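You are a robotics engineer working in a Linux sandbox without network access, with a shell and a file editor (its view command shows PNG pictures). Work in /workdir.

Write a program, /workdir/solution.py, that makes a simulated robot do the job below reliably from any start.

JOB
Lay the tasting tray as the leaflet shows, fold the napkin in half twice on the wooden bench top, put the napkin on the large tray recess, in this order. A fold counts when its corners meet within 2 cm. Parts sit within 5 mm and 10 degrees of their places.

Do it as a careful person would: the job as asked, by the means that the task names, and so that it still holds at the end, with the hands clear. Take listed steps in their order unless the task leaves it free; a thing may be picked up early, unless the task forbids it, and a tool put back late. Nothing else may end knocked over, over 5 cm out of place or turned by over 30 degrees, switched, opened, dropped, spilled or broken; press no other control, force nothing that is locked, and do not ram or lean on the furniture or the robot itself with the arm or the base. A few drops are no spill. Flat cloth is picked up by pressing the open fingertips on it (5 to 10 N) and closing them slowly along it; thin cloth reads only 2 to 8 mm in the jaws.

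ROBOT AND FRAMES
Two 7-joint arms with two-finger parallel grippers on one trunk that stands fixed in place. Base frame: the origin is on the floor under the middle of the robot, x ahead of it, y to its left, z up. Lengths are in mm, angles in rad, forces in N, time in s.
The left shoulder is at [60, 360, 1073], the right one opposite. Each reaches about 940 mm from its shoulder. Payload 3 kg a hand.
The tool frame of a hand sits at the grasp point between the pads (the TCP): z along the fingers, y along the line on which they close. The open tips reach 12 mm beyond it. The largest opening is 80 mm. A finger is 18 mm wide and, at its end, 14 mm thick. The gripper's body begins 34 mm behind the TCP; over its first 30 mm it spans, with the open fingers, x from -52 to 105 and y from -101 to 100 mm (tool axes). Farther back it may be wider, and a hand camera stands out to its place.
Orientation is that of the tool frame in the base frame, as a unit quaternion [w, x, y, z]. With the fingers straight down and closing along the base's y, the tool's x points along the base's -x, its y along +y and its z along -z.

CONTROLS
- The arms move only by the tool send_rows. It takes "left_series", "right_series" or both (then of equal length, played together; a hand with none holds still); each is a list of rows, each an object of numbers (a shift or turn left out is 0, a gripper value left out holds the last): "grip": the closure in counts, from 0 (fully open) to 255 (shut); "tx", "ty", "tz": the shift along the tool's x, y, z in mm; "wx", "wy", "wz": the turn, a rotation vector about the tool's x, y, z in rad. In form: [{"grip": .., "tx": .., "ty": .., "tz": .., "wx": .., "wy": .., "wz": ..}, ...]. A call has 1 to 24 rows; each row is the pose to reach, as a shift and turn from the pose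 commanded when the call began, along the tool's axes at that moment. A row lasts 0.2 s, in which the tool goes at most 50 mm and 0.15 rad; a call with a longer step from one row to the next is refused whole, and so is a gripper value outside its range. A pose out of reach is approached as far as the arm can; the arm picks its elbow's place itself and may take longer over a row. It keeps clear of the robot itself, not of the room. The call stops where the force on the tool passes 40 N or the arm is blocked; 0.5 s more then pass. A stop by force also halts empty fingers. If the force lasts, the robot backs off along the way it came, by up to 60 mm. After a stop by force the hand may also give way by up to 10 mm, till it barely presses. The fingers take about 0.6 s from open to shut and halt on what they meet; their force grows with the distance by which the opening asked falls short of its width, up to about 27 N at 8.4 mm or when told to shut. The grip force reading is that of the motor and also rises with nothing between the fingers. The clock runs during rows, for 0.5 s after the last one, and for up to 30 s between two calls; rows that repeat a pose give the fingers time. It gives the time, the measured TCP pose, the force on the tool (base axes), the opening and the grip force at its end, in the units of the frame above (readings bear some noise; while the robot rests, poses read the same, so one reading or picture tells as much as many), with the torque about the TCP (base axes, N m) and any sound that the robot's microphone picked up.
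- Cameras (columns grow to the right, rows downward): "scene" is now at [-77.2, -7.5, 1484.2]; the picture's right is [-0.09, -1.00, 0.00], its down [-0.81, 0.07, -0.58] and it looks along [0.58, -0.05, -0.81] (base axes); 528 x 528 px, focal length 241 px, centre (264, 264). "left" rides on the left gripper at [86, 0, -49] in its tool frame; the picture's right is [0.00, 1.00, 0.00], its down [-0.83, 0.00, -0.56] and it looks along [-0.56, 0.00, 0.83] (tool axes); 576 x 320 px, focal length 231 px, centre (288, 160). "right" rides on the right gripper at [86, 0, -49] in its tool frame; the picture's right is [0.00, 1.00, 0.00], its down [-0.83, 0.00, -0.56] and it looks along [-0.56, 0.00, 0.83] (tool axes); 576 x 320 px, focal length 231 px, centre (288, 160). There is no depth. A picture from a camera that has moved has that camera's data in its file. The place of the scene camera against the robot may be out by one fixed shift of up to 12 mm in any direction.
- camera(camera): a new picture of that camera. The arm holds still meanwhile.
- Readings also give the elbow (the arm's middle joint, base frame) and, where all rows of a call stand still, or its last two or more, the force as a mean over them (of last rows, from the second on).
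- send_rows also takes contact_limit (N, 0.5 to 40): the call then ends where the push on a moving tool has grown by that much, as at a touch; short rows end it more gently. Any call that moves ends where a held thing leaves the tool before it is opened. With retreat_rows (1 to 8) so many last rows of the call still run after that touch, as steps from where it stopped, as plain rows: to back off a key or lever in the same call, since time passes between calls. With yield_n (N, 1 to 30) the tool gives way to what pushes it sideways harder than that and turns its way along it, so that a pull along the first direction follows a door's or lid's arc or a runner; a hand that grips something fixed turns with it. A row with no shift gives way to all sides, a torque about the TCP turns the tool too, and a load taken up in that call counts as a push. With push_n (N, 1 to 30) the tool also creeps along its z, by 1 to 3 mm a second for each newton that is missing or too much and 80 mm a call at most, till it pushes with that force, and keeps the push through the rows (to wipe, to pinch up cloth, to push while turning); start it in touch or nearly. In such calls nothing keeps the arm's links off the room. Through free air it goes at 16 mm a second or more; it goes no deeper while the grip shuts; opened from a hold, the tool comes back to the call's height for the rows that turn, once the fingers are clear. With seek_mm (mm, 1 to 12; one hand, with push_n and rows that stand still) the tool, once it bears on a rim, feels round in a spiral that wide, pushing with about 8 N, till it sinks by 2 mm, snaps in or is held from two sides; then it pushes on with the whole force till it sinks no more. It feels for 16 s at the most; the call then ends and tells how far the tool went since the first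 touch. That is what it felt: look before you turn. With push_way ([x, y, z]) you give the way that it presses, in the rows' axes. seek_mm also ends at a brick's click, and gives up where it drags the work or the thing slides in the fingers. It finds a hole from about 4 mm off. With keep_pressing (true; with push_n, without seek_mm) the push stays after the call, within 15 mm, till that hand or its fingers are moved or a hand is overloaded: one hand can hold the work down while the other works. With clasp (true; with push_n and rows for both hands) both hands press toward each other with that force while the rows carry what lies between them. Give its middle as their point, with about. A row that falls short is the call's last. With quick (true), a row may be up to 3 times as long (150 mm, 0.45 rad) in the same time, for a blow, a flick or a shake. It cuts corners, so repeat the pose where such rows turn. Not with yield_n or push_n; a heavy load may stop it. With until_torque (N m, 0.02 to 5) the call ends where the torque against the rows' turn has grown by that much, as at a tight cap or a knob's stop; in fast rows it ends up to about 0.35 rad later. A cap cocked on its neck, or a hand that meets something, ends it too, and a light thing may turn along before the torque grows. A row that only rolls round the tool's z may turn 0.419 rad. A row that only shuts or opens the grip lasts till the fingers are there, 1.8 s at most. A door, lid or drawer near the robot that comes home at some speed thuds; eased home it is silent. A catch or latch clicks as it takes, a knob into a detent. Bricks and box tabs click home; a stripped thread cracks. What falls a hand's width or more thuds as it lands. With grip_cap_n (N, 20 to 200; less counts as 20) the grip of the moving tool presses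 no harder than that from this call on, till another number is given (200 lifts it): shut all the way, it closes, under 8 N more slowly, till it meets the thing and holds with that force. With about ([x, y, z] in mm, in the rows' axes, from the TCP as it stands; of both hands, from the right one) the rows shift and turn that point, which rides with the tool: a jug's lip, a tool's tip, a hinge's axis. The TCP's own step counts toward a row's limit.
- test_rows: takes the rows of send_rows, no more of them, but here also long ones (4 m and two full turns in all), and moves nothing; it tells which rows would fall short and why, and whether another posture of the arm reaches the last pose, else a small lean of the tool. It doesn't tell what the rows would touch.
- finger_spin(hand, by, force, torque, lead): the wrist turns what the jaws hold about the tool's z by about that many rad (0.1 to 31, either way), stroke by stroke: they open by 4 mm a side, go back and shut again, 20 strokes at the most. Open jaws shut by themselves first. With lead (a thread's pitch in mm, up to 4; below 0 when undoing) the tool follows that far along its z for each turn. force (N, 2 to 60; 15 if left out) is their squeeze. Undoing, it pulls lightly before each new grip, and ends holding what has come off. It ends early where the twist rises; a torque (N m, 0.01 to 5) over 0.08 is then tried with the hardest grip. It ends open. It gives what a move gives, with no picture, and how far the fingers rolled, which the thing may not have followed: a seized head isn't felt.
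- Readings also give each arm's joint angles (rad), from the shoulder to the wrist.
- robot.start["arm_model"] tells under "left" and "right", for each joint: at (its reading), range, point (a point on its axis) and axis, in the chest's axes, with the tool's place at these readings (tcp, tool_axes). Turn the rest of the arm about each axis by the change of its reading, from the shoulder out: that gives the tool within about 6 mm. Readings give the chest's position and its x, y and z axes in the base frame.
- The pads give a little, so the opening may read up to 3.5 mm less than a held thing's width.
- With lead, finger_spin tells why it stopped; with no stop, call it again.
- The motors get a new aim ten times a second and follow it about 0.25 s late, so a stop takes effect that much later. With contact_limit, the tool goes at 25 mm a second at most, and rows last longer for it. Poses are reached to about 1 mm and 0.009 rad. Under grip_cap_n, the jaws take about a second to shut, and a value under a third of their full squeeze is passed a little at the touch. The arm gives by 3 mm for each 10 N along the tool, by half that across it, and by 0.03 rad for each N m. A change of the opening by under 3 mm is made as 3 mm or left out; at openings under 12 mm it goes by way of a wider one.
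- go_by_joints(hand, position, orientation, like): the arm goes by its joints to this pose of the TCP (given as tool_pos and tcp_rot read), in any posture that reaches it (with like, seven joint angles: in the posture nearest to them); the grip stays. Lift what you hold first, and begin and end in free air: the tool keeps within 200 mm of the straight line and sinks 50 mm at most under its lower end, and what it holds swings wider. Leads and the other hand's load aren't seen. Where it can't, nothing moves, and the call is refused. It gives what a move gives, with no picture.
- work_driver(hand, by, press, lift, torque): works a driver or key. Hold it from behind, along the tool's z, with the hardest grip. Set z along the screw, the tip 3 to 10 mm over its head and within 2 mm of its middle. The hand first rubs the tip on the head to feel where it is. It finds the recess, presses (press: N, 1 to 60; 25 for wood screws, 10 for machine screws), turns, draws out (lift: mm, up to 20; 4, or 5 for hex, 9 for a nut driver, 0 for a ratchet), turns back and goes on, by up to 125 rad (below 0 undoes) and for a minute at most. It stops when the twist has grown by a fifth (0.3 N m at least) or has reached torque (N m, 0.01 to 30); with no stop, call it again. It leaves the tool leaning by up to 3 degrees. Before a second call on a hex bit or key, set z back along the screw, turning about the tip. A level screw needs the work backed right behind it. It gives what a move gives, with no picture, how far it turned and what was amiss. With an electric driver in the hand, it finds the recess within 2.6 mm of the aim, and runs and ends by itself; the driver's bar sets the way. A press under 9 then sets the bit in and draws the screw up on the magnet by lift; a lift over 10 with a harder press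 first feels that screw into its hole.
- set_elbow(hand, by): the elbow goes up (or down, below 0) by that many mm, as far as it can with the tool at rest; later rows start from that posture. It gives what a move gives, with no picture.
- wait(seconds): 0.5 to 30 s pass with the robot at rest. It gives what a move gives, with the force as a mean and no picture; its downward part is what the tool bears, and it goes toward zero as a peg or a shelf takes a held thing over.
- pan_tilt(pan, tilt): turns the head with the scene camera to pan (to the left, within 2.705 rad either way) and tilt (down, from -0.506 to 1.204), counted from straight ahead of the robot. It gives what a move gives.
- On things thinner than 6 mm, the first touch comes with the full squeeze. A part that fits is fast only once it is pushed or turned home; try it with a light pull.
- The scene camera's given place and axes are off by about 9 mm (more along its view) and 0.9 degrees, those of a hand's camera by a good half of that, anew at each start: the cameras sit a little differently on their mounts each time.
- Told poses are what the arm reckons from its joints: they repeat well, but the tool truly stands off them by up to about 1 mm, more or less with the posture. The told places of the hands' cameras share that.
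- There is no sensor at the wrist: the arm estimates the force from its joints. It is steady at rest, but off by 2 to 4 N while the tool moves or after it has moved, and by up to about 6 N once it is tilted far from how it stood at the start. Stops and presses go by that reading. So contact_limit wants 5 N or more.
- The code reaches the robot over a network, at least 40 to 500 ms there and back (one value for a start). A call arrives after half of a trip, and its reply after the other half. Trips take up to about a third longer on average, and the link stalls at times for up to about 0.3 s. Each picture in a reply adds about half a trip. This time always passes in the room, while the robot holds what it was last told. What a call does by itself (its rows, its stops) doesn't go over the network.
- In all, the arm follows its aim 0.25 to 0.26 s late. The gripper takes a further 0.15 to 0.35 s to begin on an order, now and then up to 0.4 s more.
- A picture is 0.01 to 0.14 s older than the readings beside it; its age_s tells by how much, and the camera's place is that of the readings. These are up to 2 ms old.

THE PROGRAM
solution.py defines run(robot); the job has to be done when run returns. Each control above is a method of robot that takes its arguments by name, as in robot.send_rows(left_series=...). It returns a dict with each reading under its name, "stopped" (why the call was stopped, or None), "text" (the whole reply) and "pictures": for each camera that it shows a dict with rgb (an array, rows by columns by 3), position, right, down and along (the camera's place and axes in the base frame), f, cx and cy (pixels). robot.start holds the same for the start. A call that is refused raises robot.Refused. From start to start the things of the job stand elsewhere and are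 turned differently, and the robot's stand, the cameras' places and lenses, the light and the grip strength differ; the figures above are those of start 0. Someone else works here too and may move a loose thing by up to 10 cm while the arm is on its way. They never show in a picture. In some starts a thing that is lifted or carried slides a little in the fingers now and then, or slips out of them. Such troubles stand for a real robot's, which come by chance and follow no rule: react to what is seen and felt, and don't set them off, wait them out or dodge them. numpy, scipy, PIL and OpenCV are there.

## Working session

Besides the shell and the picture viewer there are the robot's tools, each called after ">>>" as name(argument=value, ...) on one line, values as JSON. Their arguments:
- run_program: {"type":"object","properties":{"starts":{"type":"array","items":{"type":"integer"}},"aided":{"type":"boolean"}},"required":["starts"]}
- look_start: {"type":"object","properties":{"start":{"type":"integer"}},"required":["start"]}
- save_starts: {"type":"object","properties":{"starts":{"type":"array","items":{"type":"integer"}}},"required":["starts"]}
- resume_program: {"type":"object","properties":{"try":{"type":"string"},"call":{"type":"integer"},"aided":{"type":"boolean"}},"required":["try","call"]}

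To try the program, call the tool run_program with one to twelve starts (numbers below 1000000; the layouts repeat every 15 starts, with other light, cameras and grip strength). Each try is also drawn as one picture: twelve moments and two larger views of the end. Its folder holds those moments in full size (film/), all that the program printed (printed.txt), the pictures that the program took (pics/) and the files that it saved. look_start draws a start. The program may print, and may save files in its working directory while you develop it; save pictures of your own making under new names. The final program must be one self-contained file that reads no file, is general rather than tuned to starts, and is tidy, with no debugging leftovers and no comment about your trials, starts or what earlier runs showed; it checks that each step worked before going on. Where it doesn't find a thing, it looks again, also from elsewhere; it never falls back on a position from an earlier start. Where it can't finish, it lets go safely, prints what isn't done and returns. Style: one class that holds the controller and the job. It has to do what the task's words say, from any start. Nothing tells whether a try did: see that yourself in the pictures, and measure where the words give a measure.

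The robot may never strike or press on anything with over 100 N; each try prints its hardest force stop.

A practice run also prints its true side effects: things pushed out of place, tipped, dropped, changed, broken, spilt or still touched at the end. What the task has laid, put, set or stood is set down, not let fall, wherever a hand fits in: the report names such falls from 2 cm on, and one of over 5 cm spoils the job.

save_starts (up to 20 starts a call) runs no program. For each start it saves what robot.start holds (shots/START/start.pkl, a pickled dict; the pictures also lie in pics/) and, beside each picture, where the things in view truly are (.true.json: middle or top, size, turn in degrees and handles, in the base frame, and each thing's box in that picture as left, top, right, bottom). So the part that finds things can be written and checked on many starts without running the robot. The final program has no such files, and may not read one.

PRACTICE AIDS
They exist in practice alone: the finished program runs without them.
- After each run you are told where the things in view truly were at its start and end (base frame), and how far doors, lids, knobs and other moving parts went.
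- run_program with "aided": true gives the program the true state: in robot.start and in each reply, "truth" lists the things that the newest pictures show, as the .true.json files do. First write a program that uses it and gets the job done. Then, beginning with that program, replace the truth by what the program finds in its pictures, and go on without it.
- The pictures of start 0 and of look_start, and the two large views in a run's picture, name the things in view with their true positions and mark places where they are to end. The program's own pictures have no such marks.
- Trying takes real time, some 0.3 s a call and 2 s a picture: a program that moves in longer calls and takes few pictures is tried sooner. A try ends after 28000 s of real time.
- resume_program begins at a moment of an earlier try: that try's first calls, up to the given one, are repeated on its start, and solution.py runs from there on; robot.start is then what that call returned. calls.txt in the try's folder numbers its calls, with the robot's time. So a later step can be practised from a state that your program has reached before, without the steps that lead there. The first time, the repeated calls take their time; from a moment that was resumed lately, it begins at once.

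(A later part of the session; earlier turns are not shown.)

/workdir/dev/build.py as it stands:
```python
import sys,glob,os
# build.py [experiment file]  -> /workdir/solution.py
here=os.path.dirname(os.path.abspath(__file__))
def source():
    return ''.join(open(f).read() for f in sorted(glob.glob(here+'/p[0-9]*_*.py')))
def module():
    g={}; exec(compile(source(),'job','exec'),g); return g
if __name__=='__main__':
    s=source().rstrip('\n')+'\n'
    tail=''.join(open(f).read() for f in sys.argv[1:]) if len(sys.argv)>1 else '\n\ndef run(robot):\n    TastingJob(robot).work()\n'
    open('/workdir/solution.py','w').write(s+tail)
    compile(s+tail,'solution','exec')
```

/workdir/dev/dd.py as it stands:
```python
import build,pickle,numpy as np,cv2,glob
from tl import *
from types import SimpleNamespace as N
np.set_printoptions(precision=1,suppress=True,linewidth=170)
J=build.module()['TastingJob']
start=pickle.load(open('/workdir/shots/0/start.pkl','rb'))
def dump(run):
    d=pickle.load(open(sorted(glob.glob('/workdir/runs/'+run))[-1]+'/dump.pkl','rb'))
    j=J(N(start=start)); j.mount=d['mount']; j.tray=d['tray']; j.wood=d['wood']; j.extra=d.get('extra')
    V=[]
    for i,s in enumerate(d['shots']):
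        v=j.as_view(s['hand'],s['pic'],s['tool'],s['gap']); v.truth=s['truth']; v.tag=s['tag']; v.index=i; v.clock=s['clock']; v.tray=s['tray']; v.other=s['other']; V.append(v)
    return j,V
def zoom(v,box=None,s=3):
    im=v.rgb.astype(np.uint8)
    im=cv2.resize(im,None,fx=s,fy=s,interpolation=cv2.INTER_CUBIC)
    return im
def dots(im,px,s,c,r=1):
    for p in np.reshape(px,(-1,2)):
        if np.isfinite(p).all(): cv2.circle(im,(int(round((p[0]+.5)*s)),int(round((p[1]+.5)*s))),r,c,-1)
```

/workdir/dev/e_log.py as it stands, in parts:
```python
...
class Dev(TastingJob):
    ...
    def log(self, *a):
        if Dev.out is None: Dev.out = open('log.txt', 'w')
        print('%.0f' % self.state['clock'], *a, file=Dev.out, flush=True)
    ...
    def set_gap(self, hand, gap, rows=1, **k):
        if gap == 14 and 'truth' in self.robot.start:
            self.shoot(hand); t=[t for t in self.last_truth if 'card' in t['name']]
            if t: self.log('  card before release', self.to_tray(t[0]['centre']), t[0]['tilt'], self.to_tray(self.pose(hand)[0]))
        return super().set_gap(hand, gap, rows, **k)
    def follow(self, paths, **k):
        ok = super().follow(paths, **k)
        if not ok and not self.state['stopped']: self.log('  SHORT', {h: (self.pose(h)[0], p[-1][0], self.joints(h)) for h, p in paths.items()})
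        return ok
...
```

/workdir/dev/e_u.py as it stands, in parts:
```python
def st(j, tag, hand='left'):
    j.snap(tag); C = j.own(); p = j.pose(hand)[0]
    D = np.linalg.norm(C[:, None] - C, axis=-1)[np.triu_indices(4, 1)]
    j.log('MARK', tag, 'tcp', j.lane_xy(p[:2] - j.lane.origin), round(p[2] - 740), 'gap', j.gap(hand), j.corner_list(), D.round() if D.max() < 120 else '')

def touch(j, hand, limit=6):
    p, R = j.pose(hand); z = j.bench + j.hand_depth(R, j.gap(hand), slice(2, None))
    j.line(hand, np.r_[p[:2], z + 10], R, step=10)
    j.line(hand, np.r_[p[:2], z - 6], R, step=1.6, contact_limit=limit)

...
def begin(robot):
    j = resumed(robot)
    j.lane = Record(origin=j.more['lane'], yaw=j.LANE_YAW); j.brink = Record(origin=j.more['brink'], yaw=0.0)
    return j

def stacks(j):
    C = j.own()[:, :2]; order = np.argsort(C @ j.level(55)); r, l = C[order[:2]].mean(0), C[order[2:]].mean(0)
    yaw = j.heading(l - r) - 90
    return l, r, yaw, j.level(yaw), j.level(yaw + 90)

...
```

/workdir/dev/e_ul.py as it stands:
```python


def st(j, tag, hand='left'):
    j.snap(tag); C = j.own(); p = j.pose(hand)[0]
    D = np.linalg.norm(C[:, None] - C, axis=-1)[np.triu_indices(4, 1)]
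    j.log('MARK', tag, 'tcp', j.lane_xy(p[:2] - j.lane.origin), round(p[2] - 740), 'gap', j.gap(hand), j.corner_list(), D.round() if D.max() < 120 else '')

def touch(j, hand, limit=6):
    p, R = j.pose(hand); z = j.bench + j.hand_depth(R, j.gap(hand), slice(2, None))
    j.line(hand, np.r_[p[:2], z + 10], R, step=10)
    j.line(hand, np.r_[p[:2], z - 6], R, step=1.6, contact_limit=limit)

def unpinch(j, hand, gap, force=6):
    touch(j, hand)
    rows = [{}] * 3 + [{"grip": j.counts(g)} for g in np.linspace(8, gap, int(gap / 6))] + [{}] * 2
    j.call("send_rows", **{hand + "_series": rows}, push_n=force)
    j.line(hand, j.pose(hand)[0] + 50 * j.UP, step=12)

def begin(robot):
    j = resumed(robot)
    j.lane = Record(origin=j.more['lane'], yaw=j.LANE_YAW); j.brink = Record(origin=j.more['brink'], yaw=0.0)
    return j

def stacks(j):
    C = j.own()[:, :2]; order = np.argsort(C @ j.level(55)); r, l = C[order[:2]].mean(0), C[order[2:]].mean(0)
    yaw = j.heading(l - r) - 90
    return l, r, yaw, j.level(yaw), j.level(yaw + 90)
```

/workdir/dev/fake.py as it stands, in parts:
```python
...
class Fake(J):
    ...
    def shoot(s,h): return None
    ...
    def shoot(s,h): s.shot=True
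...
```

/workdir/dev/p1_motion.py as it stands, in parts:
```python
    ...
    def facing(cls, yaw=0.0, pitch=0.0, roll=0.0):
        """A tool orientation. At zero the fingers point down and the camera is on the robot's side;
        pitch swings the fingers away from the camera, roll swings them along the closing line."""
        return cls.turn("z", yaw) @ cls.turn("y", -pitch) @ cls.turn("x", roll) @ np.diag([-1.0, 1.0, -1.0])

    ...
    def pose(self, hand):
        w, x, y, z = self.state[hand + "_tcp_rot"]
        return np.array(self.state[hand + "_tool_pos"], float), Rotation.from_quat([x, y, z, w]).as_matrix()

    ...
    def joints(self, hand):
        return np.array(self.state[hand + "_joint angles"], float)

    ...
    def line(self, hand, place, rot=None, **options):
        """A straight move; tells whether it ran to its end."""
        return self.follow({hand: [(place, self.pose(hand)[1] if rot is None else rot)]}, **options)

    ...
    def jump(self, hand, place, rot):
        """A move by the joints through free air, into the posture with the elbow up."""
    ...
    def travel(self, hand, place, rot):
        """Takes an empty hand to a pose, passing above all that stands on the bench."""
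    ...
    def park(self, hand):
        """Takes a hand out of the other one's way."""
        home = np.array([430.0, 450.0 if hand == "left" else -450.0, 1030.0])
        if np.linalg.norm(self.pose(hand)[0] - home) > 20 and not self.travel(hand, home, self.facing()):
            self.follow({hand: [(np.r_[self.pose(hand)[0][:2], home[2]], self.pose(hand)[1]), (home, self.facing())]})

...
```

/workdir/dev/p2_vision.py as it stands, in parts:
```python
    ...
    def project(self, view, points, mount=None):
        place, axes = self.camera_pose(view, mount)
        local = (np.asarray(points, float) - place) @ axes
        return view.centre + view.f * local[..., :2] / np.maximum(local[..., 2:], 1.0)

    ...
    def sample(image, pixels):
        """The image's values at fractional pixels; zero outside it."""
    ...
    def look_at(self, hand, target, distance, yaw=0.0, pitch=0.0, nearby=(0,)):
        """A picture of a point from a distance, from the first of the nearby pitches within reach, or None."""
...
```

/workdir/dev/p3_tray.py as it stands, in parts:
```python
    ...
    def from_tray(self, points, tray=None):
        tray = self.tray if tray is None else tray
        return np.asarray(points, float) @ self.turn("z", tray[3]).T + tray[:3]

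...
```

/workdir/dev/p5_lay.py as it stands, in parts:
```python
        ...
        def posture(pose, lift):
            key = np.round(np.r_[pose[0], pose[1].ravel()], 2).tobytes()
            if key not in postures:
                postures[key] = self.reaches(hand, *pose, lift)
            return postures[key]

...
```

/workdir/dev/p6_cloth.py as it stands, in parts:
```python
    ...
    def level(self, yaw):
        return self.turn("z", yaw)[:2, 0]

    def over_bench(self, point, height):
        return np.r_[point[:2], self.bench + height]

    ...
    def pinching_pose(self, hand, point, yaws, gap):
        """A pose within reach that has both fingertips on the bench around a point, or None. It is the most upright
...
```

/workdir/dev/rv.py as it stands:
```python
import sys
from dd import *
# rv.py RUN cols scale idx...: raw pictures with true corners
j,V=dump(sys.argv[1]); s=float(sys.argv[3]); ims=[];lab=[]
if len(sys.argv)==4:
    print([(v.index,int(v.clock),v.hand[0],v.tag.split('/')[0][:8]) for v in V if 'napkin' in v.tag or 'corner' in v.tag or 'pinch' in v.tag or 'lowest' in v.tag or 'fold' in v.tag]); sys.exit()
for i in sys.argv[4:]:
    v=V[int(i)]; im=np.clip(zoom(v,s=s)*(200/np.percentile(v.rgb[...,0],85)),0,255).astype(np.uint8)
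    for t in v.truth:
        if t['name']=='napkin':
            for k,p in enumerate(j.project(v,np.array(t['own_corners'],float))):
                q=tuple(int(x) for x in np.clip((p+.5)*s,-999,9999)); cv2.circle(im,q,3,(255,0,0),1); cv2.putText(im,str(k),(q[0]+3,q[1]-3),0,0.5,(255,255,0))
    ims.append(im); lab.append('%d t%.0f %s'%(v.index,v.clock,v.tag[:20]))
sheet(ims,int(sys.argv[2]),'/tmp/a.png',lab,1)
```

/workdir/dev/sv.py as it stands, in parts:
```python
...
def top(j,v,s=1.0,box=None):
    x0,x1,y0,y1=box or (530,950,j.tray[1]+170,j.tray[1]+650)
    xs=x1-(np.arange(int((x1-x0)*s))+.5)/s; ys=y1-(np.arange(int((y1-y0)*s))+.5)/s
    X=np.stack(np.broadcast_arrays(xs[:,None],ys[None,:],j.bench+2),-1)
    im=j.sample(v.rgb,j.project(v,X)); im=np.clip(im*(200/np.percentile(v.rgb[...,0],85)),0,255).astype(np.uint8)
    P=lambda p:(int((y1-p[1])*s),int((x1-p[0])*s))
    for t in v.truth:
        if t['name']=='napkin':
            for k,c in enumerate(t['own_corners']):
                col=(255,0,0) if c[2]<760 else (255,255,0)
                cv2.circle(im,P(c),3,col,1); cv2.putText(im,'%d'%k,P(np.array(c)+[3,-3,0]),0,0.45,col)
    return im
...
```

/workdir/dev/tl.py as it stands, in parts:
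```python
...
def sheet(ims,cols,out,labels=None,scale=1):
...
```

```bash
cd /workdir/dev; grep -E "MARK|TEST|Error|Trouble|SHORT" ../runs/034_start14/log.txt | sed 's/, /,/g' | cut -c1-200; python3 rv.py 034_start14 3 0.8 $(seq 0 14)
```

```text
444 MARK begin tcp [54. 14.] 290 gap 80.1 [[10,-149,1],[12,-144,2],[21,157,1],[29,162,1]] 
462 MARK lifted 44 10 30 tcp [ 79. 127.] 63 gap 7.5 [[8,-133,1],[2,-122,1],[37,169,45],[30,159,1]] 
471 MARK    unpinched tcp [ 79. 127.] 59 gap 44.1 [[4,-118,1],[-1,-108,1],[25,169,2],[36,169,1]] 
486 MARK lifted 60 7 38 tcp [ 81. 126.] 65 gap 3.0 [[1,-87,1],[-5,-76,1],[56,170,51],[40,151,31]] 
497 MARK    unpinched tcp [ 81. 126.] 59 gap 59.7 [[1,-87,1],[-5,-76,1],[13,156,1],[25,167,3]] 
512 MARK lifted 60 10 38 tcp [ 71. 119.] 64 gap 2.7 [[1,-87,1],[-4,-77,1],[29,146,78],[33,147,55]] 
522 MARK    unpinched tcp [ 71. 120.] 60 gap 59.7 [[2,-95,1],[-3,-84,1],[9,154,1],[22,166,1]] 
539 MARK lifted 50 10 20 tcp [ 69. 136.] 62 gap 3.0 [[3,-93,1],[-2,-82,1],[18,152,76],[33,166,49]] 
549 MARK    unpinched tcp [ 70. 136.] 60 gap 50.1 [[3,-93,1],[-2,-83,1],[6,149,19],[23,161,1]] 
567 MARK lifted 78 10 47 tcp [ 67. 105.] 64 gap 3.9 [[3,-58,1],[-2,-47,1],[13,141,52],[27,130,32]] 
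597 MARK    unpinched tcp [ 66. 105.] 60 gap 78.3 [[9,-96,1],[3,-86,1],[2,149,4],[22,159,1]] 
```

View /tmp/a.png

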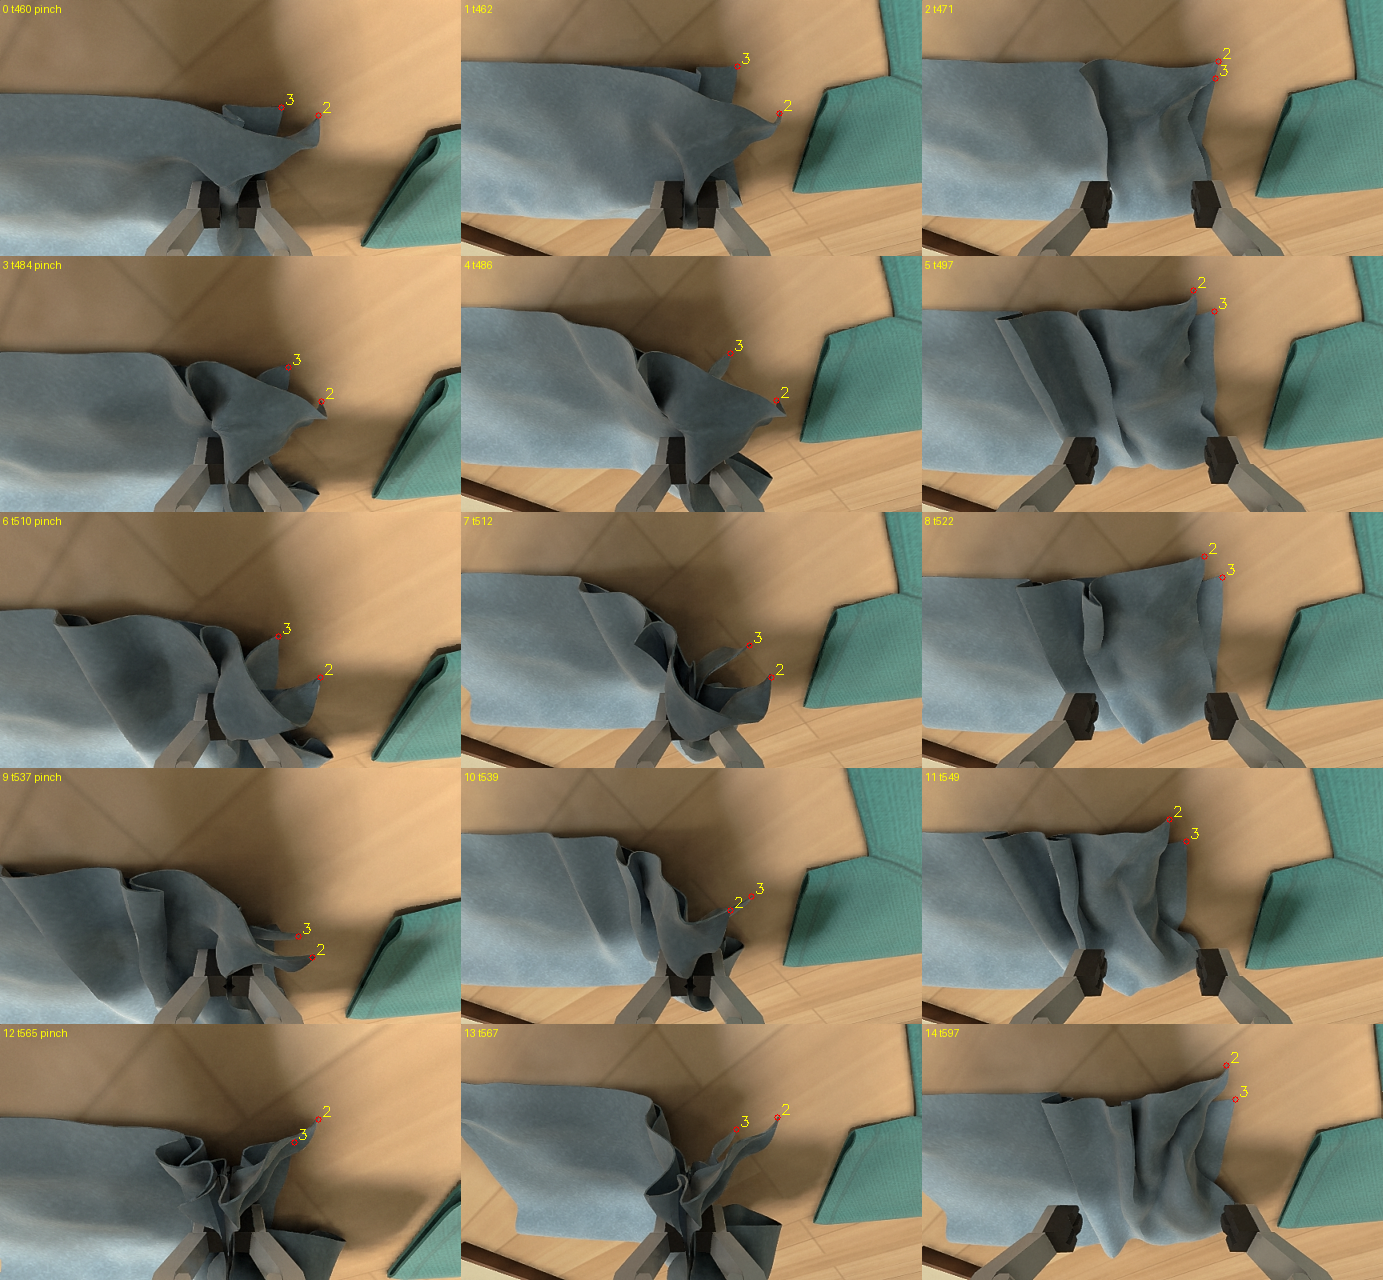

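```bash
cd /workdir/dev && grep -n "def second_fold" -A42 old3_p7.txt; for d in ../runs/027_*; do grep -q "STEP second" $d/log.txt && { echo == $d; sed -n '/STEP second/,$p' $d/log.txt | grep -v "^ *File\|^    " | head -14 | sed 's/, /,/g; s/  */ /g; s/array//g' | cut -c1-260; }; done
```

```text
183:    def second_fold(self, strip):
184-        """Hangs the once folded napkin from its right end, draws its lower half over the bench's front edge and folds
185-        it over. The hands are close together here, so one of them always leans out of the other one's way."""
186-        yaw = self.LANE_YAW + self.wrap(strip.yaw - 90 - self.LANE_YAW, 180)
187-        near, far = (strip.middle + 50 * side * self.level(yaw) - 125 * self.level(yaw + 90) for side in (-1, 1))
188-        crease = self.see_corner("right", far, yaw + 135)
189-        self.park("right")
190-        self.take_corner("left", near, yaw + 45, (0,))
191-        self.lead(12, left=[(self.pose("left")[0][:2] + 14 * self.level(yaw + 30), 55, yaw - 8, 35)])
192-        self.take_corner("right", far, yaw + 135, (0, -12, -25), crease)
193-        self.lift_clear("right", height=70)
194-        span, stances = self.SHORT_SPAN, ((52, 6), (90, 42))
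195-        self.lead_pair([(self.spot(self.lane, 70, -50), 220)], self.LANE_YAW + 60, span, ((90, 30), (80, 20)))
196-        self.along(self.brink, [(110, 330), (-40, 330)], span, step=18, stances=stances)
197-        self.call("wait", seconds=1.0)
198-        self.along(self.brink, [(-40, 150), (60, 125), (205, 135), (180, 125), (115, 95)], span, stances=stances)
199-        corners = self.trailing_corners(self.brink, ["left", "left"])
200-        if not all(corner.sure for corner in corners):
201-            raise self.Trouble("the lower corners are not in sight")
202-        yaw = self.heading(corners[0].tip - corners[1].tip) - 90
203-        left, right = (self.onto(corner, yaw + turn, (45, 21)) for corner, turn in zip(corners, (-45, 45)))
204-        aside = (right[0][0] + 10 * self.level(yaw + 60), 65, yaw + 90, 45)
205-        self.lead(8, left=left, right=[aside, aside])
206-        self.release("left")
207-        self.park("left")
208-        self.lead(8, right=right)
209-        self.release("right")
210-
211-    def carry_napkin(self, square):
212-        """Draws the folded napkin by its closed corner over the tray's rim into the recess."""
213-        yaw = self.wrap(square.yaw, 90) + 135
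214-        self.take_turn("right")
215-        self.take_corner("right", square.middle - 70 * self.level(yaw), yaw, (180, 168, 157, 146))
216-        middle, way = self.from_tray((*self.HOLLOWS["napkin"][:2], 0))[:2], self.level(self.tray[3] - 45)
217-        goal = middle + (self.SIDE / 8 ** 0.5 - self.PINCH_DEPTH) * way
218-        turn = self.tray[3] - 80
219-        self.lead(8, right=[(self.pose("right")[0][:2] - 10 * self.level(yaw), 48, self.yaw_of("right")),
220-                            (goal - 140 * way, 48, turn), (goal - 20 * way, 42, turn), (goal, 30, turn)])
221-        self.release("right")
222-
223-    def is_folded(self, outline, long):
224-        shape = self.rectangle(outline)
225-        return -12 < shape.long - long < 28 and -12 < shape.short - self.SIDE / 2 < 20 and shape.fill > 0.85
== ../runs/027_start1
354 STEP second_fold
361 corner [685. 76.] 90 open 91 blunt 2 True True c3@141
369 corner [575. 183.] -0 open 89 blunt 2 True True c0@1
383 pinch l True [595. 183. 753.] y-1 p1 gap 2.4 c3@7 c0@17
403 pinch r True [685. 95. 754.] y91 p0 gap 2.2 c3@127 c0@134
415 hung ('l',2.2,'c3@8 c0@16') ('r',2.2,'c3@126 c0@135')
425 corner [591. 199.] -30 open 93 blunt 1 True True c1@2
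425 corner [ 755. -116.] 111 open 27 blunt inf True False c2@354
430 SHORT {'left': (([640.4,203.4,809.5]),([606.8,193.9,760.9]),([-0.4, 0.7, 0.6, 2. ,-0.6, 0.6, 0.1])),'right': (([718.3, 14.9,817.6]),([760.3,-89.8,809.9]),([ 0.1, 1.1, 0.5, 1.3, 0.5, 0.9,-1.9]))}
430 NOTE a hand that held the napkin was stopped
436 SHORT {'right': (([726.9, -0.9,870.8]),([711.2, 27.5,864.8]),([ 0. , 1. , 0.5, 1.3, 0.5, 0.9,-1.8]))}
465 corner [681. 301.] -79 open 103 blunt 1 True True c2@9
465 corner [650. 171.] 40 open 104 blunt 2 True True c1@75
465 STEP take_two_corners
== ../runs/027_start14
444 STEP second_fold
450 corner [703. 20.] 95 open 91 blunt 1 True True c1@140
458 corner [594. 108.] 8 open 88 blunt 2 True True c0@2
470 pinch l True [613. 110. 754.] y8 p1 gap 2.4 c1@10 c0@21
487 pinch r True [702. 40. 754.] y95 p-0 gap 1.8 c0@114 c1@116
498 hung ('l',2.4,'c1@8 c0@24') ('r',1.8,'c1@126 c0@137')
508 corner [586. 141.] -19 open 125 blunt 0 True False c3@6
508 corner [ 737. -249.] 80 open 16 blunt inf False False c3@425
508 NOTE the lower corners are not in sight
536 corner [643. 211.] -52 open 91 blunt 1 True True c3@4
536 corner [629. 72.] 36 open 95 blunt 8 True False c2@128
536 STEP take_two_corners
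550 pinch l True [653. 127. 754.] y-8 p0 gap 11.1 c2@61 c3@69
560 hung ('l',11.1,'c3@81 c2@209')
== ../runs/027_start4
434 STEP second_fold
440 corner [706. 11.] 92 open 94 blunt 2 True True c0@145
447 corner [598. 108.] 3 open 93 blunt 1 True True c0@3
461 pinch l True [617. 109. 754.] y3 p0 gap 2.4 c1@12 c0@15
482 pinch r True [706. 30. 754.] y92 p-0 gap 2.0 c1@120 c0@127
494 hung ('l',2.4,'c1@12 c0@13') ('r',1.9,'c1@118 c0@130')
504 corner [568. 150.] -43 open 98 blunt 0 True True c3@3
504 corner [567. 57.] 39 open 102 blunt 3 True True c2@89
518 STOP row 3 (right hand): F passed its limit z [(773.3,[-1.0,1.9,0.1])]
540 MARK folded 150.0 False 157x125 fill 0.89 ([((2,3),7),((0,1),9),((1,3),16),((0,3),18),((1,2),21),((0,2),24)],[[-58.0,-129.0],[-53.0,-127.0],[-39.0,-117.0],[-46.0,-117.0]],[6.0,12.0,0.0,1.0])
540 corner [606. 164.] -85 open 163 blunt inf True False c2@39
540 corner [561. 58.] 31 open 76 blunt 8 True False c1@89
540 STEP take_two_corners
555 pinch l True [631. 147. 755.] y-90 p0 gap 2.0 c2@57 c1@63
```

```bash
cd /workdir/dev && python3 - <<'E'
from dd import *
import sv
ims=[];lab=[]
for run,t in (('027_start1',425),('027_start14',508),('027_start4',504)):
    j,V=dump(run)
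    v=[v for v in V if abs(v.clock-t)<3][0]
    im=np.clip(v.rgb*(200/np.percentile(v.rgb[...,0],85)),0,255).astype(np.uint8)
    for tt in v.truth:
        if tt['name']=='napkin':
            for k,p in enumerate(j.project(v,np.array(tt['own_corners'],float))):
                q=tuple(int(x) for x in np.clip(p,-999,9999)); cv2.circle(im,q,3,(255,0,0),1); cv2.putText(im,str(k),(q[0]+3,q[1]-3),0,0.5,(255,255,0))
            print(run,tt['own_corners'],v.tool[0].round(),v.other[0].round())
    ims.append(im); lab.append(run)
v=[v for v in V if abs(v.clock-540)<3][0]; ims.append(sv.top(j,v,1.2,(520,780,-80,300))); lab.append('end')
sheet(ims,2,'/tmp/a.png',lab,1)
E
```

```text
027_start1 [[673.0, 259.0, 839.0], [589.0, 199.0, 741.0], [612.0, 208.0, 741.0], [679.0, 251.0, 840.0]] [682. 246. 835.] [683. 124. 835.]
027_start14 [[658.0, 211.0, 822.0], [666.0, 202.0, 839.0], [596.0, 163.0, 747.0], [583.0, 147.0, 741.0]] [670. 197. 835.] [672.  75. 834.]
027_start4 [[661.0, 189.0, 845.0], [671.0, 177.0, 848.0], [570.0, 146.0, 741.0], [565.0, 150.0, 744.0]] [668. 182. 836.] [667.  59. 836.]
```

View /tmp/a.png

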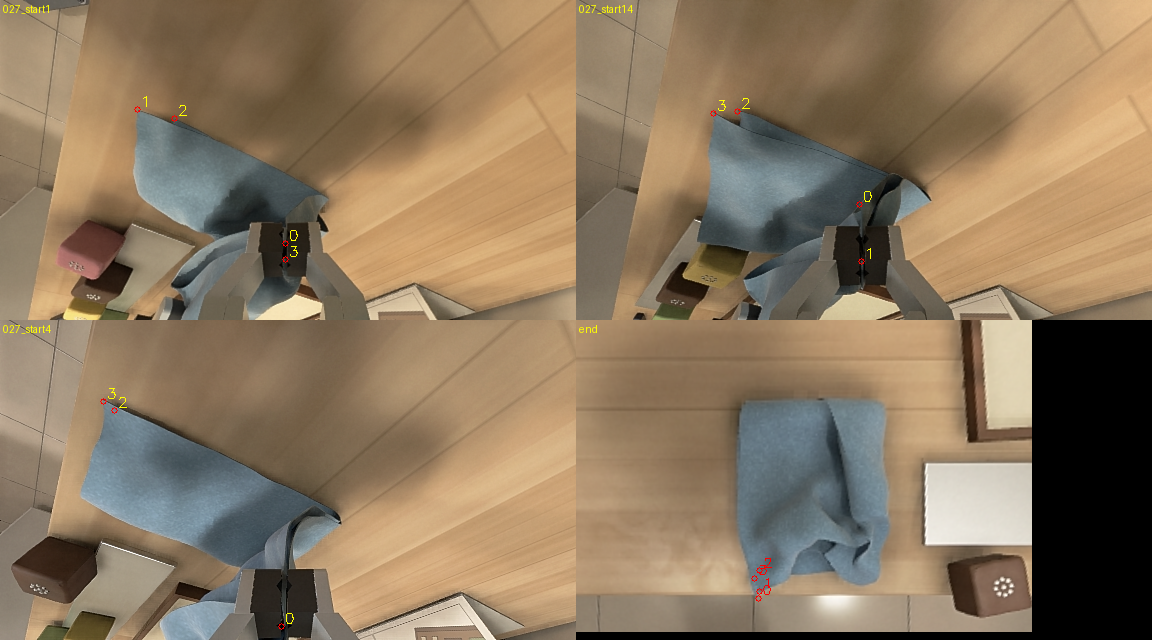

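```bash
cd /workdir/dev
cat e_ul.py - > e_u.py <<'E'

def shove(j, hand, point, yaw, goal, goal_yaw, force=5):
    place, rot = j.pinching_pose(hand, point, (yaw,), 80)
    j.set_gap(hand, 80); j.travel(hand, place + 40 * j.UP, rot); touch(j, hand, 5)
    z = j.pose(hand)[0][2]
    j.follow({hand: [(np.r_[goal, z], j.facing(goal_yaw))]}, step=8, swing=0.05, push_n=force)
    j.line(hand, j.pose(hand)[0] + 60 * j.UP, step=12)

def side(j, at, yaw):
    j.look_at('right', at, 300, yaw, 35, (0, 10, 20))

def run(robot):
    j = begin(robot)
    j.lane = Record(origin=np.zeros(2), yaw=0.0); j.LANE_YAW = 0.0
    try:
        st(j, 'begin')
        l, r, yaw, A, B = stacks(j)
        TL = j.from_tray((0, 212.5, 0))[1]; th = 8
        end = np.array([555 - 28, TL + 165])
        shove(j, 'left', r + 76 * A + 100 * B, yaw, end + 100 * j.level(th), th - 90); st(j, 'shoved')
        j.look_at('left', j.over_bench([680, TL + 180], 0), 330, 0, -15)
        st(j, 'seen')
        l, r, yaw, A, B = stacks(j); th = yaw + 90
        mid = r + 76 * A; far = l + 76 * A
        R = lambda roll: j.facing(th - 90, 0, roll)
        j.log('z', R(90)[:, 2], B)
        tcp = j.over_bench(mid + 9 * B, -4)
        j.set_gap('left', 50)
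        j.log('go', j.jump('left', tcp + np.r_[-90 * B, 120], R(60)), j.joints('left'))
        j.follow({'left': [(tcp + np.r_[-60 * B, 0], R(80))]}); j.shoot('left')
        j.line('left', tcp, R(80), step=4, contact_limit=6); j.shoot('left')
        j.set_gap('left', 0, rows=5); st(j, 'gripped'); j.shoot('left'); j.log(j.joints('left'))
        P = lambda s, h, roll: (j.over_bench(mid + s * B, h), R(roll))
        j.follow({'left': [P(20, 35, 55), P(50, 65, 30), P(100, 85, 0)]}, step=10); st(j, 'up'); j.shoot('left'); side(j, P(100, 40, 0)[0], 90)
        j.follow({'left': [P(200, 70, -15), P(260, 45, -10), P(283, 22, 0)]}, step=10); st(j, 'over'); j.shoot('left'); side(j, P(240, 20, 0)[0], 60)
        j.set_gap('left', 70, rows=4); j.line('left', j.pose('left')[0] + 50 * j.UP, step=12); st(j, 'released'); j.shoot('left')
        j.park('right')
        j.look_at('left', j.over_bench([740, TL + 180], 0), 300, 0, -15); st(j, 'end')
    except Exception:
        j.log(traceback.format_exc())
    j.dump()
E
python3 - <<'E'
from dd import *
print(J.facing(-82,0,90)[:,2], J.facing(-82,0,90)[:,0])
E
python3 mr.py x e_u.py 027_start14@221
```

```text
[ 1.   0.1 -0. ] [-0.1  1.   0. ]
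027_start14 (221, 444.5, 'camera')
```

>>> resume_program(try="027_start14", call=221, aided=true)

```text
start 14: the program ran to its end; ended at 520 s after 40 calls; force stops 2, the hardest at 47 N; side effects: none; picture: runs/035_start14/film.png
truly, at the start (base frame, mm): tasting tray middle [822.0, -214.0, 747.0], turned -91.0 degrees; flavour card middle [611.0, 154.0, 773.0], turned -65.0 degrees; iced petit four middle [639.0, -12.0, 763.0], turned 83.0 degrees; iced petit four middle [681.0, 148.0, 758.0], turned -133.0 degrees; iced petit four middle [632.0, -202.0, 763.0], turned -91.0 degrees; iced petit four middle [627.0, -99.0, 763.0], turned -96.0 degrees; cake fork middle [665.0, -389.0, 746.0], turned 13.0 degrees; cake fork middle [602.0, -406.0, 746.0], turned -169.0 degrees; napkin middle [806.0, 206.0, 757.0], its own corners [[786.0, 296.0, 742.0], [765.0, 223.0, 741.0], [828.0, 71.0, 741.0], [899.0, 263.0, 741.0]], 31% lying open; wooden bench top top [874.0, 320.0, 740.0], turned -90.0 degrees; large tray recess top [824.0, -112.0, 749.0], turned -91.0 degrees; sample plate middle [624.0, -137.0, 743.0], turned -94.0 degrees; clothes peg middle [642.0, 345.0, 748.0], turned -10.0 degrees
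truly, at the end (base frame, mm): tasting tray middle [822.0, -214.0, 747.0], turned -91.0 degrees; flavour card middle [899.0, -316.0, 782.0], turned -91.0 degrees; iced petit four middle [639.0, -12.0, 763.0], turned 83.0 degrees; iced petit four middle [832.0, -324.0, 767.0], turned -1.0 degrees; iced petit four middle [632.0, -202.0, 763.0], turned -91.0 degrees; iced petit four middle [627.0, -99.0, 763.0], turned -96.0 degrees; cake fork middle [665.0, -389.0, 746.0], turned 13.0 degrees; cake fork middle [602.0, -406.0, 746.0], turned -169.0 degrees; napkin middle [680.0, 190.0, 742.0], its own corners [[537.0, 238.0, 708.0], [523.0, 244.0, 724.0], [816.0, 291.0, 741.0], [823.0, 283.0, 741.0]], 47% lying open; wooden bench top top [874.0, 320.0, 740.0], turned -90.0 degrees; large tray recess top [824.0, -112.0, 749.0], turned -91.0 degrees; clothes peg middle [642.0, 345.0, 748.0], turned -10.0 degrees; sample plate middle [624.0, -137.0, 743.0], turned -94.0 degrees
```

```bash
cd /workdir/dev; grep -v "^ *File\|^    " ../runs/035_start14/log.txt | sed 's/, /,/g' | cut -c1-200; python3 rv.py 035_start14 3 0.8 $(seq 0 9)
```

```text
444 MARK begin tcp [722. 217.] 290 gap 80.1 [[592,108,1],[597,111,2],[777,352,1],[787,352,1]] 
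458 MARK shoved tcp [625. 178.] 71 gap 80.1 [[532,239,-28],[520,238,-8],[816,291,1],[824,283,1]] 
462 MARK seen tcp [643. 177.] 243 gap 80.1 [[532,239,-28],[520,238,-8],[816,291,1],[824,283,1]] 
462 z [ 1.   0.2 -0. ] [1.  0.2]
468 go True [ 0.4  0.2  0.2  2.7 -2.1  0.9  1.2]
496 MARK gripped tcp [546. 164.] -12 gap 33.0 [[527,238,-27],[520,238,-7],[816,291,1],[824,283,1]] 
496 [ 0.5  0.8  0.1  2.3 -2.4  1.4  1.5]
497   STOP row 2 (left hand): F passed its limit a z [(728.0,[1.5,-1.5,-6.8])]
497 MARK up tcp [546. 164.] -12 gap 33.3 [[526,237,-26],[520,238,-7],[816,291,1],[824,283,1]] 
503   STOP row 5 (left hand): F passed its limit a z [(730.3,[-1.4,-0.3,-3.3])]
503 MARK over tcp [553. 165.] -10 gap 39.0 [[535,238,-32],[519,238,-11],[816,291,1],[823,283,1]] 
510 MARK released tcp [554. 165.] 41 gap 70.5 [[513,235,-12],[517,236,-6],[816,291,1],[823,283,1]] 
519 MARK end tcp [713. 178.] 215 gap 70.5 [[537,238,-32],[523,244,-16],[816,291,1],[823,283,1]] 
```

View /tmp/a.png

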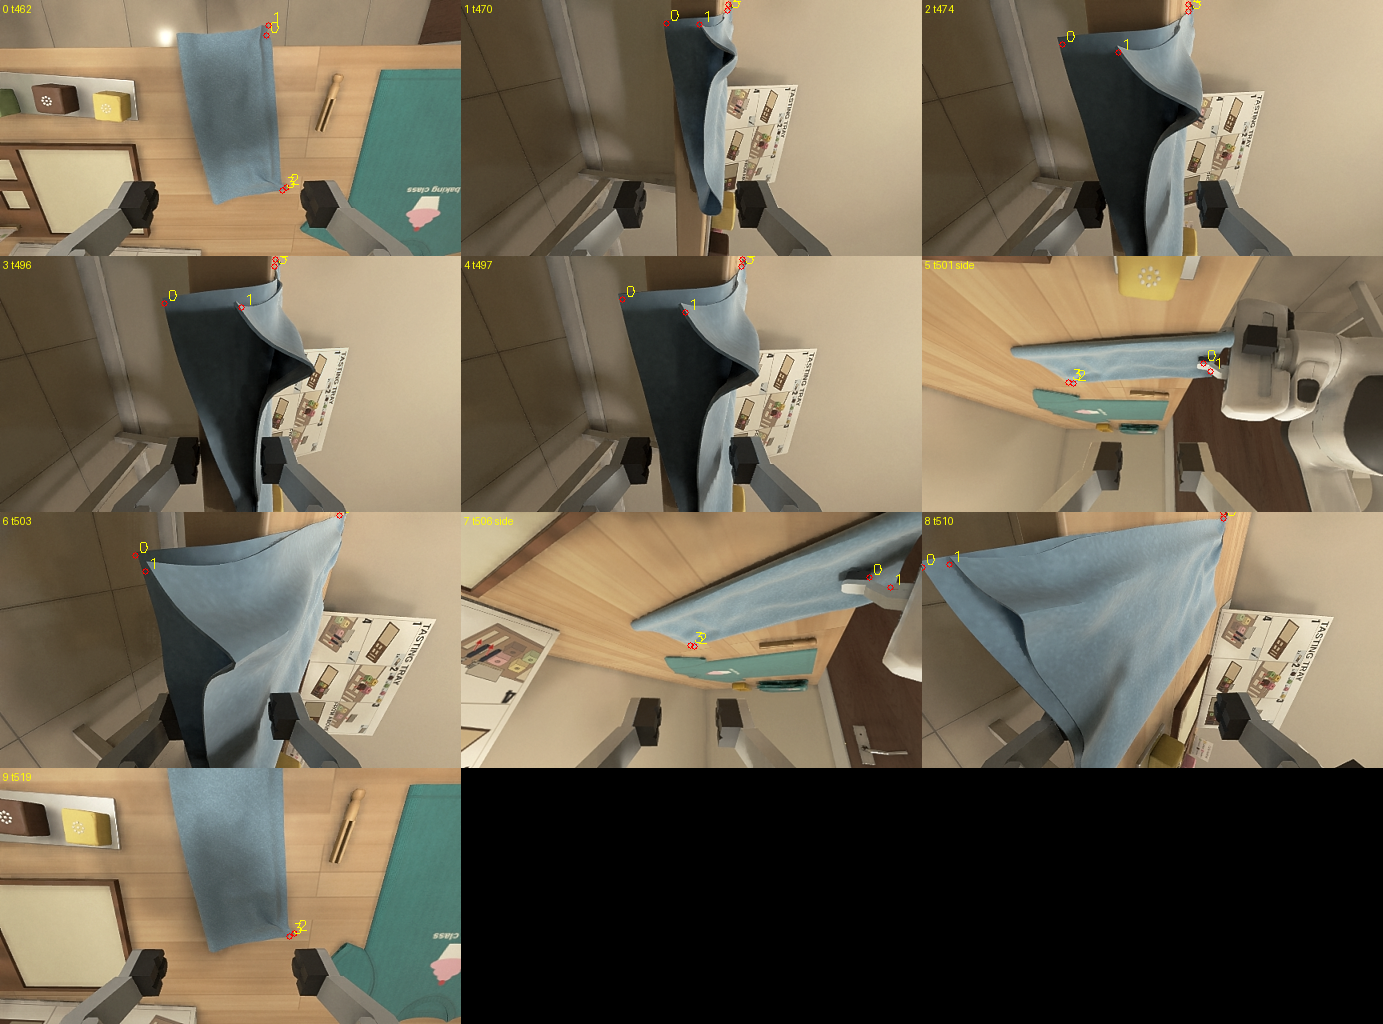

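```bash
cd /workdir/dev && python3 - <<'E'
from dd import *
j,V=dump('035_start14')
print([t for t in V[0].truth if 'bench' in t['name']])
v=V[0]
for y in (20,60,330):
    xs=np.arange(530,585,2.5); print(y,j.sample(v.rgb,j.project(v,np.c_[xs,np.full(len(xs),y),np.full(len(xs),740)]))[:,0].round().astype(int))
print(xs)
for roll in (90,75,60):
    for seed in (None,[0.3,0.6,0,2.2,0,3.0,-1.2]):
        print(roll,j.posture('left',np.array([536,165,736.]),j.facing(-82,0,roll),seed))
print(j.model['left']['range'])
E
```

```text
[{'name': 'wooden bench top', 'top': [874.0, 320.0, 740.0], 'size': [1620.0, 628.0], 'yaw': -90.0}]
20 [169 169 168 168 167 167 167 168 170 196 195 193 192 190 191 190 188 187 188 186 178 170]
60 [190 194 195 194 192 192 186 184 178 181 183 184 182 182 179 180 180 177 178 178 168 163]
330 [148 148 149 148 149 150 150 149 151 190 191 193 194 193 192 193 189 190 188 188 191 195]
[530.  532.5 535.  537.5 540.  542.5 545.  547.5 550.  552.5 555.  557.5 560.  562.5 565.  567.5 570.  572.5 575.  577.5 580.  582.5]
90 [ 0.8  0.9 -0.1  2.3 -2.3  1.6  1.7]
90 [-0.8  1.6  0.8  2.4  2.6  1.9  0.5]
75 [ 0.7  0.7 -0.1  2.4 -2.3  1.2  1.6]
75 None
60 [ 0.6  0.6 -0.   2.3 -2.4  0.9  1.5]
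60 None
[[-2.86234, 2.86234], [-1.72788, 1.72788], [-2.86234, 2.86234], [0.10472, 3.03687], [-2.86234, 2.86234], [-0.57596, 3.12414], [-3.64774, 2.07694]]
```

```bash
cd /workdir/dev && python3 - <<'E'
s=open('e_u.py').read()
s=s.replace("end = np.array([555 - 28, TL + 165])","end = np.array([551 - 30, TL + 165])")
s=s.replace("""        mid = r + 76 * A; far = l + 76 * A
""","""        th = 8 + 1; B = j.level(th); A = j.level(th - 90); mid = l + 76 * A - 305 * B; j.log('mid', mid)
""")
s=s.replace("tcp = j.over_bench(mid + 9 * B, -4)","tcp = j.over_bench(mid + (551 - 19 - mid[0]) * B, -4)")
s=s.replace("j.set_gap('left', 50)","j.set_gap('left', 70)").replace("R(80)","R(75)")
s=s.replace("j.follow({'left': [(tcp + np.r_[-60 * B, 0], R(75))]}); j.shoot('left')","j.follow({'left': [(tcp + np.r_[-60 * B, 0], R(75))]})")
open('e_u.py','w').write(s)
E
python3 mr.py x e_u.py 027_start14@221
```

```text
027_start14 (221, 444.5, 'camera')
```

>>> resume_program(try="027_start14", call=221, aided=true)

```text
start 14: the program ran to its end; ended at 509 s after 39 calls; force stops 0; side effects: none; picture: runs/036_start14/film.png
truly, at the start (base frame, mm): tasting tray middle [822.0, -214.0, 747.0], turned -91.0 degrees; flavour card middle [611.0, 154.0, 773.0], turned -65.0 degrees; iced petit four middle [639.0, -12.0, 763.0], turned 83.0 degrees; iced petit four middle [681.0, 148.0, 758.0], turned -133.0 degrees; iced petit four middle [632.0, -202.0, 763.0], turned -91.0 degrees; iced petit four middle [627.0, -99.0, 763.0], turned -96.0 degrees; cake fork middle [665.0, -389.0, 746.0], turned 13.0 degrees; cake fork middle [602.0, -406.0, 746.0], turned -169.0 degrees; napkin middle [806.0, 206.0, 757.0], its own corners [[786.0, 296.0, 742.0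], [765.0, 223.0, 741.0], [828.0, 71.0, 741.0], [899.0, 263.0, 741.0]], 31% lying open; wooden bench top top [874.0, 320.0, 740.0], turned -90.0 degrees; large tray recess top [824.0, -112.0, 749.0], turned -91.0 degrees; sample plate middle [624.0, -137.0, 743.0], turned -94.0 degrees; clothes peg middle [642.0, 345.0, 748.0], turned -10.0 degrees
truly, at the end (base frame, mm): tasting tray middle [822.0, -214.0, 747.0], turned -91.0 degrees; flavour card middle [899.0, -316.0, 782.0], turned -91.0 degrees; iced petit four middle [639.0, -12.0, 763.0], turned 83.0 degrees; iced petit four middle [832.0, -324.0, 767.0], turned -1.0 degrees; iced petit four middle [632.0, -202.0, 763.0], turned -91.0 degrees; iced petit four middle [627.0, -99.0, 763.0], turned -96.0 degrees; cake fork middle [665.0, -389.0, 746.0], turned 13.0 degrees; cake fork middle [602.0, -406.0, 746.0], turned -169.0 degrees; napkin middle [753.0, 199.0, 745.0], its own corners [[813.0, 283.0, 754.0], [808.0, 294.0, 746.0], [817.0, 285.0, 741.0], [818.0, 276.0, 741.0]], 26% lying open; wooden bench top top [874.0, 320.0, 740.0], turned -90.0 degrees; large tray recess top [824.0, -112.0, 749.0], turned -91.0 degrees; clothes peg middle [642.0, 345.0, 748.0], turned -10.0 degrees; sample plate middle [624.0, -137.0, 743.0], turned -94.0 degrees
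```

```bash
cd /workdir/dev; grep -v "^ *File\|^    " ../runs/036_start14/log.txt | sed 's/, /,/g' | cut -c1-200; python3 rv.py 036_start14 3 0.8 $(seq 0 8)
```

```text
444 MARK begin tcp [722. 217.] 290 gap 80.1 [[592,108,1],[597,111,2],[777,352,1],[787,352,1]] 
458 MARK shoved tcp [619. 177.] 71 gap 80.1 [[534,238,-35],[516,237,-11],[812,287,1],[819,280,1]] 
462 MARK seen tcp [644. 178.] 243 gap 80.1 [[534,238,-35],[516,237,-11],[812,287,1],[819,280,1]] 
462 mid [526.1 160.7]
462 z [ 1.   0.2 -0. ] [1.  0.2]
467 go True [ 0.4  0.1  0.3  2.7 -2.1  0.9  1.2]
476 MARK gripped tcp [531. 162.] -4 gap 2.1 [[515,227,-38],[517,230,-32],[801,282,1],[808,273,1]] 
476 [ 0.5  0.7  0.2  2.4 -2.4  1.4  1.5]
480 MARK up tcp [625. 177.] 85 gap 2.1 [[567,208,58],[572,219,61],[801,283,1],[808,273,1]] 
489 MARK over tcp [806. 204.] 22 gap 2.1 [[781,269,34],[809,291,16],[815,286,4],[818,276,1]] [40. 48. 50. 14. 23. 11.]
500 MARK released tcp [806. 204.] 72 gap 70.2 [[813,283,14],[808,294,6],[817,285,1],[818,276,1]] [14. 14. 16. 14. 21.  9.]
508 MARK end tcp [713. 179.] 214 gap 70.2 [[813,283,14],[808,294,6],[817,285,1],[818,276,1]] [14. 14. 16. 14. 21.  9.]
```

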